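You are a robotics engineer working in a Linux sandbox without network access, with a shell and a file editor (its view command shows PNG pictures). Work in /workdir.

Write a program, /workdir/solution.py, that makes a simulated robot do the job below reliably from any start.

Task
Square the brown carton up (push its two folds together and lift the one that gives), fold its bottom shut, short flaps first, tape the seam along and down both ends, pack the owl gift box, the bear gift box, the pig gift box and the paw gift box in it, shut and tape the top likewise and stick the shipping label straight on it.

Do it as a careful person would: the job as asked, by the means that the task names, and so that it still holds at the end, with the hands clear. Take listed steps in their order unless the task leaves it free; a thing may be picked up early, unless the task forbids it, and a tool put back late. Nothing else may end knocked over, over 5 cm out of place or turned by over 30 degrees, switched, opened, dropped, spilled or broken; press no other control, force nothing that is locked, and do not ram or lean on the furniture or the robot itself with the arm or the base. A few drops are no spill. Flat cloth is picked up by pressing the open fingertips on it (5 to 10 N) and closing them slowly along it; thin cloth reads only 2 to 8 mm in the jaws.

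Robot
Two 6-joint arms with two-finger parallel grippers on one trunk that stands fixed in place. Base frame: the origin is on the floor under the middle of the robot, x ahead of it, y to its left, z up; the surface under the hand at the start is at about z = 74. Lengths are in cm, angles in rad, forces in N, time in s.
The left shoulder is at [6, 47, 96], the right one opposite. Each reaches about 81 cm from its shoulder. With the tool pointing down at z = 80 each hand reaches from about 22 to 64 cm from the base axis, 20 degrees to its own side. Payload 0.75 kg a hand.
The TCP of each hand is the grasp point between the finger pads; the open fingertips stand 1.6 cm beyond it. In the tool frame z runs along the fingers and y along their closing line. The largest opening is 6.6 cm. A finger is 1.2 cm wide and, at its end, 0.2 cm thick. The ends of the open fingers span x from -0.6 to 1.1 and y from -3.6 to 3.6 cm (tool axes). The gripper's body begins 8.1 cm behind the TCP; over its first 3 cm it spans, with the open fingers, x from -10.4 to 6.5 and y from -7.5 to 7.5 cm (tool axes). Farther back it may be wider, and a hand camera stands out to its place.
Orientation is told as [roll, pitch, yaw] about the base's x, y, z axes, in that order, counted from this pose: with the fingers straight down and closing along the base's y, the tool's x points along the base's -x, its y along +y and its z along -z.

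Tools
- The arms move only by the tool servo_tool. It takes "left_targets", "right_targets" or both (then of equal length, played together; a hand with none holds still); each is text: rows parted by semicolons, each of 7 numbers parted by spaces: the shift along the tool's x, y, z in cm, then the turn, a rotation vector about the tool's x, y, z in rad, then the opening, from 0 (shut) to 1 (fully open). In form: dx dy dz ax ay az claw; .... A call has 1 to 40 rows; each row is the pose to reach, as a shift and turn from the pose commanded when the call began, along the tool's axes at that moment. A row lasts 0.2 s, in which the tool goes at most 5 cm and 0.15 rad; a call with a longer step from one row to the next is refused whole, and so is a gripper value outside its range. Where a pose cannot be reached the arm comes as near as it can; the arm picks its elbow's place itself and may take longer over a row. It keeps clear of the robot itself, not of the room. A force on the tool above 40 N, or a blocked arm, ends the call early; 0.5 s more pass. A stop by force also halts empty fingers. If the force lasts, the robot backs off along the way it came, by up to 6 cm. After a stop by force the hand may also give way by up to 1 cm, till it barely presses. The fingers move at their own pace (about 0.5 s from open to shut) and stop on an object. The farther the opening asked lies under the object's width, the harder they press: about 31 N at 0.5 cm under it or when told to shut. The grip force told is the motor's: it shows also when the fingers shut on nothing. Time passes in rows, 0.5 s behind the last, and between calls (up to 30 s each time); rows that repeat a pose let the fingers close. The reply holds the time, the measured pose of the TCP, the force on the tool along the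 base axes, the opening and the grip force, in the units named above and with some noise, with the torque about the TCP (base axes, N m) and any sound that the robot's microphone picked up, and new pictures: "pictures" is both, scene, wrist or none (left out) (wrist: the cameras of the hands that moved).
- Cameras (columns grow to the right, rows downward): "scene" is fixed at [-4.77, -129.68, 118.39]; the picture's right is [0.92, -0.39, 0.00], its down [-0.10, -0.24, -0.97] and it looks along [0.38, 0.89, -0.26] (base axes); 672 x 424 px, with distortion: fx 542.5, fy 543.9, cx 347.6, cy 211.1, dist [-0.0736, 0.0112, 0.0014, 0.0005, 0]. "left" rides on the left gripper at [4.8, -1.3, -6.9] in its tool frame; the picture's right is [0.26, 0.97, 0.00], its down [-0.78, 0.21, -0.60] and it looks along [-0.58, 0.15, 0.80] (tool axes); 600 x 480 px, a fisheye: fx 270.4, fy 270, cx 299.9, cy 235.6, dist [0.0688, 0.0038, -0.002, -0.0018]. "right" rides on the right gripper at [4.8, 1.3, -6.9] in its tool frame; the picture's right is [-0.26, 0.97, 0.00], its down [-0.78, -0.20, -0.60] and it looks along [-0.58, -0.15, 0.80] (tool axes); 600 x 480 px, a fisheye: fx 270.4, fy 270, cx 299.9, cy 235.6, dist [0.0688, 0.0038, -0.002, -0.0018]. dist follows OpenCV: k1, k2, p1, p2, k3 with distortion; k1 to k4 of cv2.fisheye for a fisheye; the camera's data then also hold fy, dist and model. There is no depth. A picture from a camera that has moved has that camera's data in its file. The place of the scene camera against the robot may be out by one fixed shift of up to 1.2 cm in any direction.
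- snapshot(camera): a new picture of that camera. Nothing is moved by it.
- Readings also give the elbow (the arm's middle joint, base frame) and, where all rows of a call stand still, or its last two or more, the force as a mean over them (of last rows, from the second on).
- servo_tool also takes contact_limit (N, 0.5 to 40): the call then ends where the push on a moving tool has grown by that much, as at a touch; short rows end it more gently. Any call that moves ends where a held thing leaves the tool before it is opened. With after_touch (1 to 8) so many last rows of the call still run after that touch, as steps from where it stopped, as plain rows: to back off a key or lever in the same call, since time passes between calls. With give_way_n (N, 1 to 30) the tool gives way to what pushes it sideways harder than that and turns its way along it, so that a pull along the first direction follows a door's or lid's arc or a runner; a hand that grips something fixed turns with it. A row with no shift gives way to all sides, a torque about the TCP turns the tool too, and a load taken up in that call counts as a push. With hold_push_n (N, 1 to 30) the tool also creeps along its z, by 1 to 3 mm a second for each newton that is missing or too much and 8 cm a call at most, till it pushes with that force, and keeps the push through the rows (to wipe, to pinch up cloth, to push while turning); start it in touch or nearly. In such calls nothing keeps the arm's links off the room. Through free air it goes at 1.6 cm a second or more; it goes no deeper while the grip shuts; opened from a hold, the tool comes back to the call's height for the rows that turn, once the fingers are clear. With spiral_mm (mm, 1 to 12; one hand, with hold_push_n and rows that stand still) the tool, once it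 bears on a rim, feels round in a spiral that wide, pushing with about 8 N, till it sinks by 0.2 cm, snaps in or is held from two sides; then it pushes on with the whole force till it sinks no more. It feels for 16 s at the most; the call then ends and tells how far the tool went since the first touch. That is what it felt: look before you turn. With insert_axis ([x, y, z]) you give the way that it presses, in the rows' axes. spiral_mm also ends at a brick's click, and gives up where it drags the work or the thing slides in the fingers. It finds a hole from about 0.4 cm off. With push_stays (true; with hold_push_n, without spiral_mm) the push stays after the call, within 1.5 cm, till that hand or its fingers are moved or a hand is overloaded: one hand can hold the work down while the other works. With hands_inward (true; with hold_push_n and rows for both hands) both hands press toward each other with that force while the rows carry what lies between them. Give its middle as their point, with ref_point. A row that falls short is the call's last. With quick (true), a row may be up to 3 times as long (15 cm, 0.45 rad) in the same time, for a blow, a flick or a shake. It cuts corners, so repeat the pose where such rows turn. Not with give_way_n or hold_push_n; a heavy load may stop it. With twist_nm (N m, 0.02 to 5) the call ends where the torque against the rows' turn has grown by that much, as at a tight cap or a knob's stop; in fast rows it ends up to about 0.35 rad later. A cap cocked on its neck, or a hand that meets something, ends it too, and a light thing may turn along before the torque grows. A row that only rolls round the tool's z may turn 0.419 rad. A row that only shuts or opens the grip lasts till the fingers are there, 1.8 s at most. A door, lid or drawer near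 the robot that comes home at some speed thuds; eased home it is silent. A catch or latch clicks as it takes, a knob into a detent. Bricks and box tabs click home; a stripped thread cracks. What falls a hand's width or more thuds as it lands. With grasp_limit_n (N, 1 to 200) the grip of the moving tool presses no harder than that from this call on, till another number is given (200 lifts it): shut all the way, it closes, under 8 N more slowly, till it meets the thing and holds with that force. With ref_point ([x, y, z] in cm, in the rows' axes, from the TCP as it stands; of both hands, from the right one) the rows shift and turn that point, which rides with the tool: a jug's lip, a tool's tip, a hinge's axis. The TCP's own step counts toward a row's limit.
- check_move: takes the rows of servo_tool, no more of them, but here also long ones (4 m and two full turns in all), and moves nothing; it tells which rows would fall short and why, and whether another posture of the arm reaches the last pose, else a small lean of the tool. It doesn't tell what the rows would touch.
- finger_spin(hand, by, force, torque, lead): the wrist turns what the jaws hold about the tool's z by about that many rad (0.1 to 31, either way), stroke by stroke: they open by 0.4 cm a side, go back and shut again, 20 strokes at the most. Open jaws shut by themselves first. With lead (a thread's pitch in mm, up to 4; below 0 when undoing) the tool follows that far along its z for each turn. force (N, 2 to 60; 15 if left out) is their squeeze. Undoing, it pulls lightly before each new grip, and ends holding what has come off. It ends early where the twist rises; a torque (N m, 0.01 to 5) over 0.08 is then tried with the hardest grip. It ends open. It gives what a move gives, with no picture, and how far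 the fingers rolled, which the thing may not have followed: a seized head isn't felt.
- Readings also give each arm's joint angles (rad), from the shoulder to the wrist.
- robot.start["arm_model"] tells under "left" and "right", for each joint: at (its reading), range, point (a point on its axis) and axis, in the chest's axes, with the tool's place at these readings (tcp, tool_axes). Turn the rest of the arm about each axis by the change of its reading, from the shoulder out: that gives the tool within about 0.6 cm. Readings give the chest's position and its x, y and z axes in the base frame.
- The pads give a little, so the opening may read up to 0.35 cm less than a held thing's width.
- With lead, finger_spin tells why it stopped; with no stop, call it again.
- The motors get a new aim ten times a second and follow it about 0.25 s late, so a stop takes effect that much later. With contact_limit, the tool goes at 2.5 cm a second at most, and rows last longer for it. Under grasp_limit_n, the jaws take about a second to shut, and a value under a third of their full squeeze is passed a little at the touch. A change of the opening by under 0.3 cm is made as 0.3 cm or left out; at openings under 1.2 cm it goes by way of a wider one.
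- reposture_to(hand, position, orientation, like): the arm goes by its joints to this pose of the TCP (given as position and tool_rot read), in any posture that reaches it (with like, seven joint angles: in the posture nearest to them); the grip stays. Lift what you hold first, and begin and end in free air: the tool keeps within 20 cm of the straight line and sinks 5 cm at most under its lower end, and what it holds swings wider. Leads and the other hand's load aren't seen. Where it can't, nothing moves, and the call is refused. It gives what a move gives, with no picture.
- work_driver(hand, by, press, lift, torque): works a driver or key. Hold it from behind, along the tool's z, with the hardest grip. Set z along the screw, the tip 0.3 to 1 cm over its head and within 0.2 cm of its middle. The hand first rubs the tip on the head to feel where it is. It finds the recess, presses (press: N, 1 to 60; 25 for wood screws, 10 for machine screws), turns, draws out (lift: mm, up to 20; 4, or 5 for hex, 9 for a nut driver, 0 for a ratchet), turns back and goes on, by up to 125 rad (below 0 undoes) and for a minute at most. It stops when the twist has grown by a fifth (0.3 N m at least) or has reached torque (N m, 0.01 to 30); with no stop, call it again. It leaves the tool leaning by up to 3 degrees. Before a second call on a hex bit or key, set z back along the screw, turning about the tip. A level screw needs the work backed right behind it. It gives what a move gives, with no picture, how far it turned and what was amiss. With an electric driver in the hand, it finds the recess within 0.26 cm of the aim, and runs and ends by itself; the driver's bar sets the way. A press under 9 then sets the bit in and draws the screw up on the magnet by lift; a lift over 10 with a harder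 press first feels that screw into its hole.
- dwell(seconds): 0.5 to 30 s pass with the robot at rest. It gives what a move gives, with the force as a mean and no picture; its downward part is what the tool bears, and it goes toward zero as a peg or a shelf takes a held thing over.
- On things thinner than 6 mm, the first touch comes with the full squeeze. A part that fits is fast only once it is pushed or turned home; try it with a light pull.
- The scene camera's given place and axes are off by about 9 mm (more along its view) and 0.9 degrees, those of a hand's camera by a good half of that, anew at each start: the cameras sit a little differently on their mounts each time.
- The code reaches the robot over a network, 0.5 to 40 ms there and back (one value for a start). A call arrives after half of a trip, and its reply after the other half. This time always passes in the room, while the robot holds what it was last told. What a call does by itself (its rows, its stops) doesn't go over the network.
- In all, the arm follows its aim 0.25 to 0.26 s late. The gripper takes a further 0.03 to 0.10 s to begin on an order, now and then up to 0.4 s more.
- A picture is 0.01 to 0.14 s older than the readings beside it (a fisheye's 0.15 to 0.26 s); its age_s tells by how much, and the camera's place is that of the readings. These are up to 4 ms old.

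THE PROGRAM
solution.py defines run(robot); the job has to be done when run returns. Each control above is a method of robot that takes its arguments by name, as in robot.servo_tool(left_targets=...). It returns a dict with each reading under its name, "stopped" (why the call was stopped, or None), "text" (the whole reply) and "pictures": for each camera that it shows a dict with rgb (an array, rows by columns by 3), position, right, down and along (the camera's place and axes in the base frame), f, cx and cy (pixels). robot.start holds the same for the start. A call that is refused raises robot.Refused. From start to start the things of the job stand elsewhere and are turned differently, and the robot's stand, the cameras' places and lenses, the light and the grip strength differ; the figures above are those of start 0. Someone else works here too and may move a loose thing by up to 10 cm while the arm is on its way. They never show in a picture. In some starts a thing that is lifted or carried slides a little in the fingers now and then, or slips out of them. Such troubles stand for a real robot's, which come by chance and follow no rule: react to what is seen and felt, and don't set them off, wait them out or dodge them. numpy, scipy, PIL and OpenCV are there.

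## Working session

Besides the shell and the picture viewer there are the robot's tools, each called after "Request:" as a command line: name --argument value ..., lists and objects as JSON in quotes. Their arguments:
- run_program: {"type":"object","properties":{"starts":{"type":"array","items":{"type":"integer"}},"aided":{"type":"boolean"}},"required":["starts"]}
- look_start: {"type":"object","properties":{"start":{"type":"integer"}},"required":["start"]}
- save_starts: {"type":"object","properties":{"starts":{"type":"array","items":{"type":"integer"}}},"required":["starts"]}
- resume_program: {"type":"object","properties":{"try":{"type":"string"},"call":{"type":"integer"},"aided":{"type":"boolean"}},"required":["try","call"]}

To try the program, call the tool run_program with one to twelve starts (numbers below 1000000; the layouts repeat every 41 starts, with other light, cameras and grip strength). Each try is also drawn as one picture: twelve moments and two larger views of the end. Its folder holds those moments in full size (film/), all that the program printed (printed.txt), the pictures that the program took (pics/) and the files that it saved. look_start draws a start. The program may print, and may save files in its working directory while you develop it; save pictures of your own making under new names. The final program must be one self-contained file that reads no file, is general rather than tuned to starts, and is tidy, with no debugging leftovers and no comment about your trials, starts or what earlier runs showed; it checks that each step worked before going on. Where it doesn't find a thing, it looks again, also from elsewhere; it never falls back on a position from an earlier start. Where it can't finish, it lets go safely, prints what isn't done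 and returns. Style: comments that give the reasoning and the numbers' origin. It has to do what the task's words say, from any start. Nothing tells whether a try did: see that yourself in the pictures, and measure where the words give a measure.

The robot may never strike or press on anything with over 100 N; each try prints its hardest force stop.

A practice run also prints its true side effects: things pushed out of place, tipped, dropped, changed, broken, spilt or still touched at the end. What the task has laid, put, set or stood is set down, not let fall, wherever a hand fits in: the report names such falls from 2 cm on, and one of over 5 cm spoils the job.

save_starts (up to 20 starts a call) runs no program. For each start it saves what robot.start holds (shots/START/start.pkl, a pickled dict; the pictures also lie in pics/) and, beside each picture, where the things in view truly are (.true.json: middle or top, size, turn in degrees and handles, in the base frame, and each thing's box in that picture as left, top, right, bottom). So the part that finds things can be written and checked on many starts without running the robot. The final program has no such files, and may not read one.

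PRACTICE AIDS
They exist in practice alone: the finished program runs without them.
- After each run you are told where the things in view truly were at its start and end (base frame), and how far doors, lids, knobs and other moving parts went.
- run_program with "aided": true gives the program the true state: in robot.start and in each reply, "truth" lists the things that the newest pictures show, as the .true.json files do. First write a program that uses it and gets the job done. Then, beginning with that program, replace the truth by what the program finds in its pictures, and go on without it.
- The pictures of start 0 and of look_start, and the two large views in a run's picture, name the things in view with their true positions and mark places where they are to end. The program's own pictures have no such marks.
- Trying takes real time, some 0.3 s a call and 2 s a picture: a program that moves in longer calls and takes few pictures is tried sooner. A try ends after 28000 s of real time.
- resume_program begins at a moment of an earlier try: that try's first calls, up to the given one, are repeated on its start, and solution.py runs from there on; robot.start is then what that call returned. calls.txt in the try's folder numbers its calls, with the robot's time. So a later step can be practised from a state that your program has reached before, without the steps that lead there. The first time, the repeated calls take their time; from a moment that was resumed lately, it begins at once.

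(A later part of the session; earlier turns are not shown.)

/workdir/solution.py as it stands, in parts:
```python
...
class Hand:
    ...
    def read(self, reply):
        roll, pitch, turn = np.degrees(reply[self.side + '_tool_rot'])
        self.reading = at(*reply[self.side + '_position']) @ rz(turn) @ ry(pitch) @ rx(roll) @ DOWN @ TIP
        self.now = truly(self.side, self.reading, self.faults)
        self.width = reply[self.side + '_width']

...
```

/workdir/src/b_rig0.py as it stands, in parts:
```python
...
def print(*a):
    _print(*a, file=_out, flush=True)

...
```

```bash
cd /workdir && cmp solution.py final_168.py && echo same && python3 -c "import ast;ast.parse(open('solution.py').read());print('parses')" && wc solution.py && grep -nE "open\(|truth|pickle|np\.load|imread|imwrite|\.save\(" solution.py | head; grep -niE "start [0-9]|trial|earlier run|run [0-9]{2,}" solution.py | head
```

```text
same
parses
  2849  18529 146409 solution.py
```

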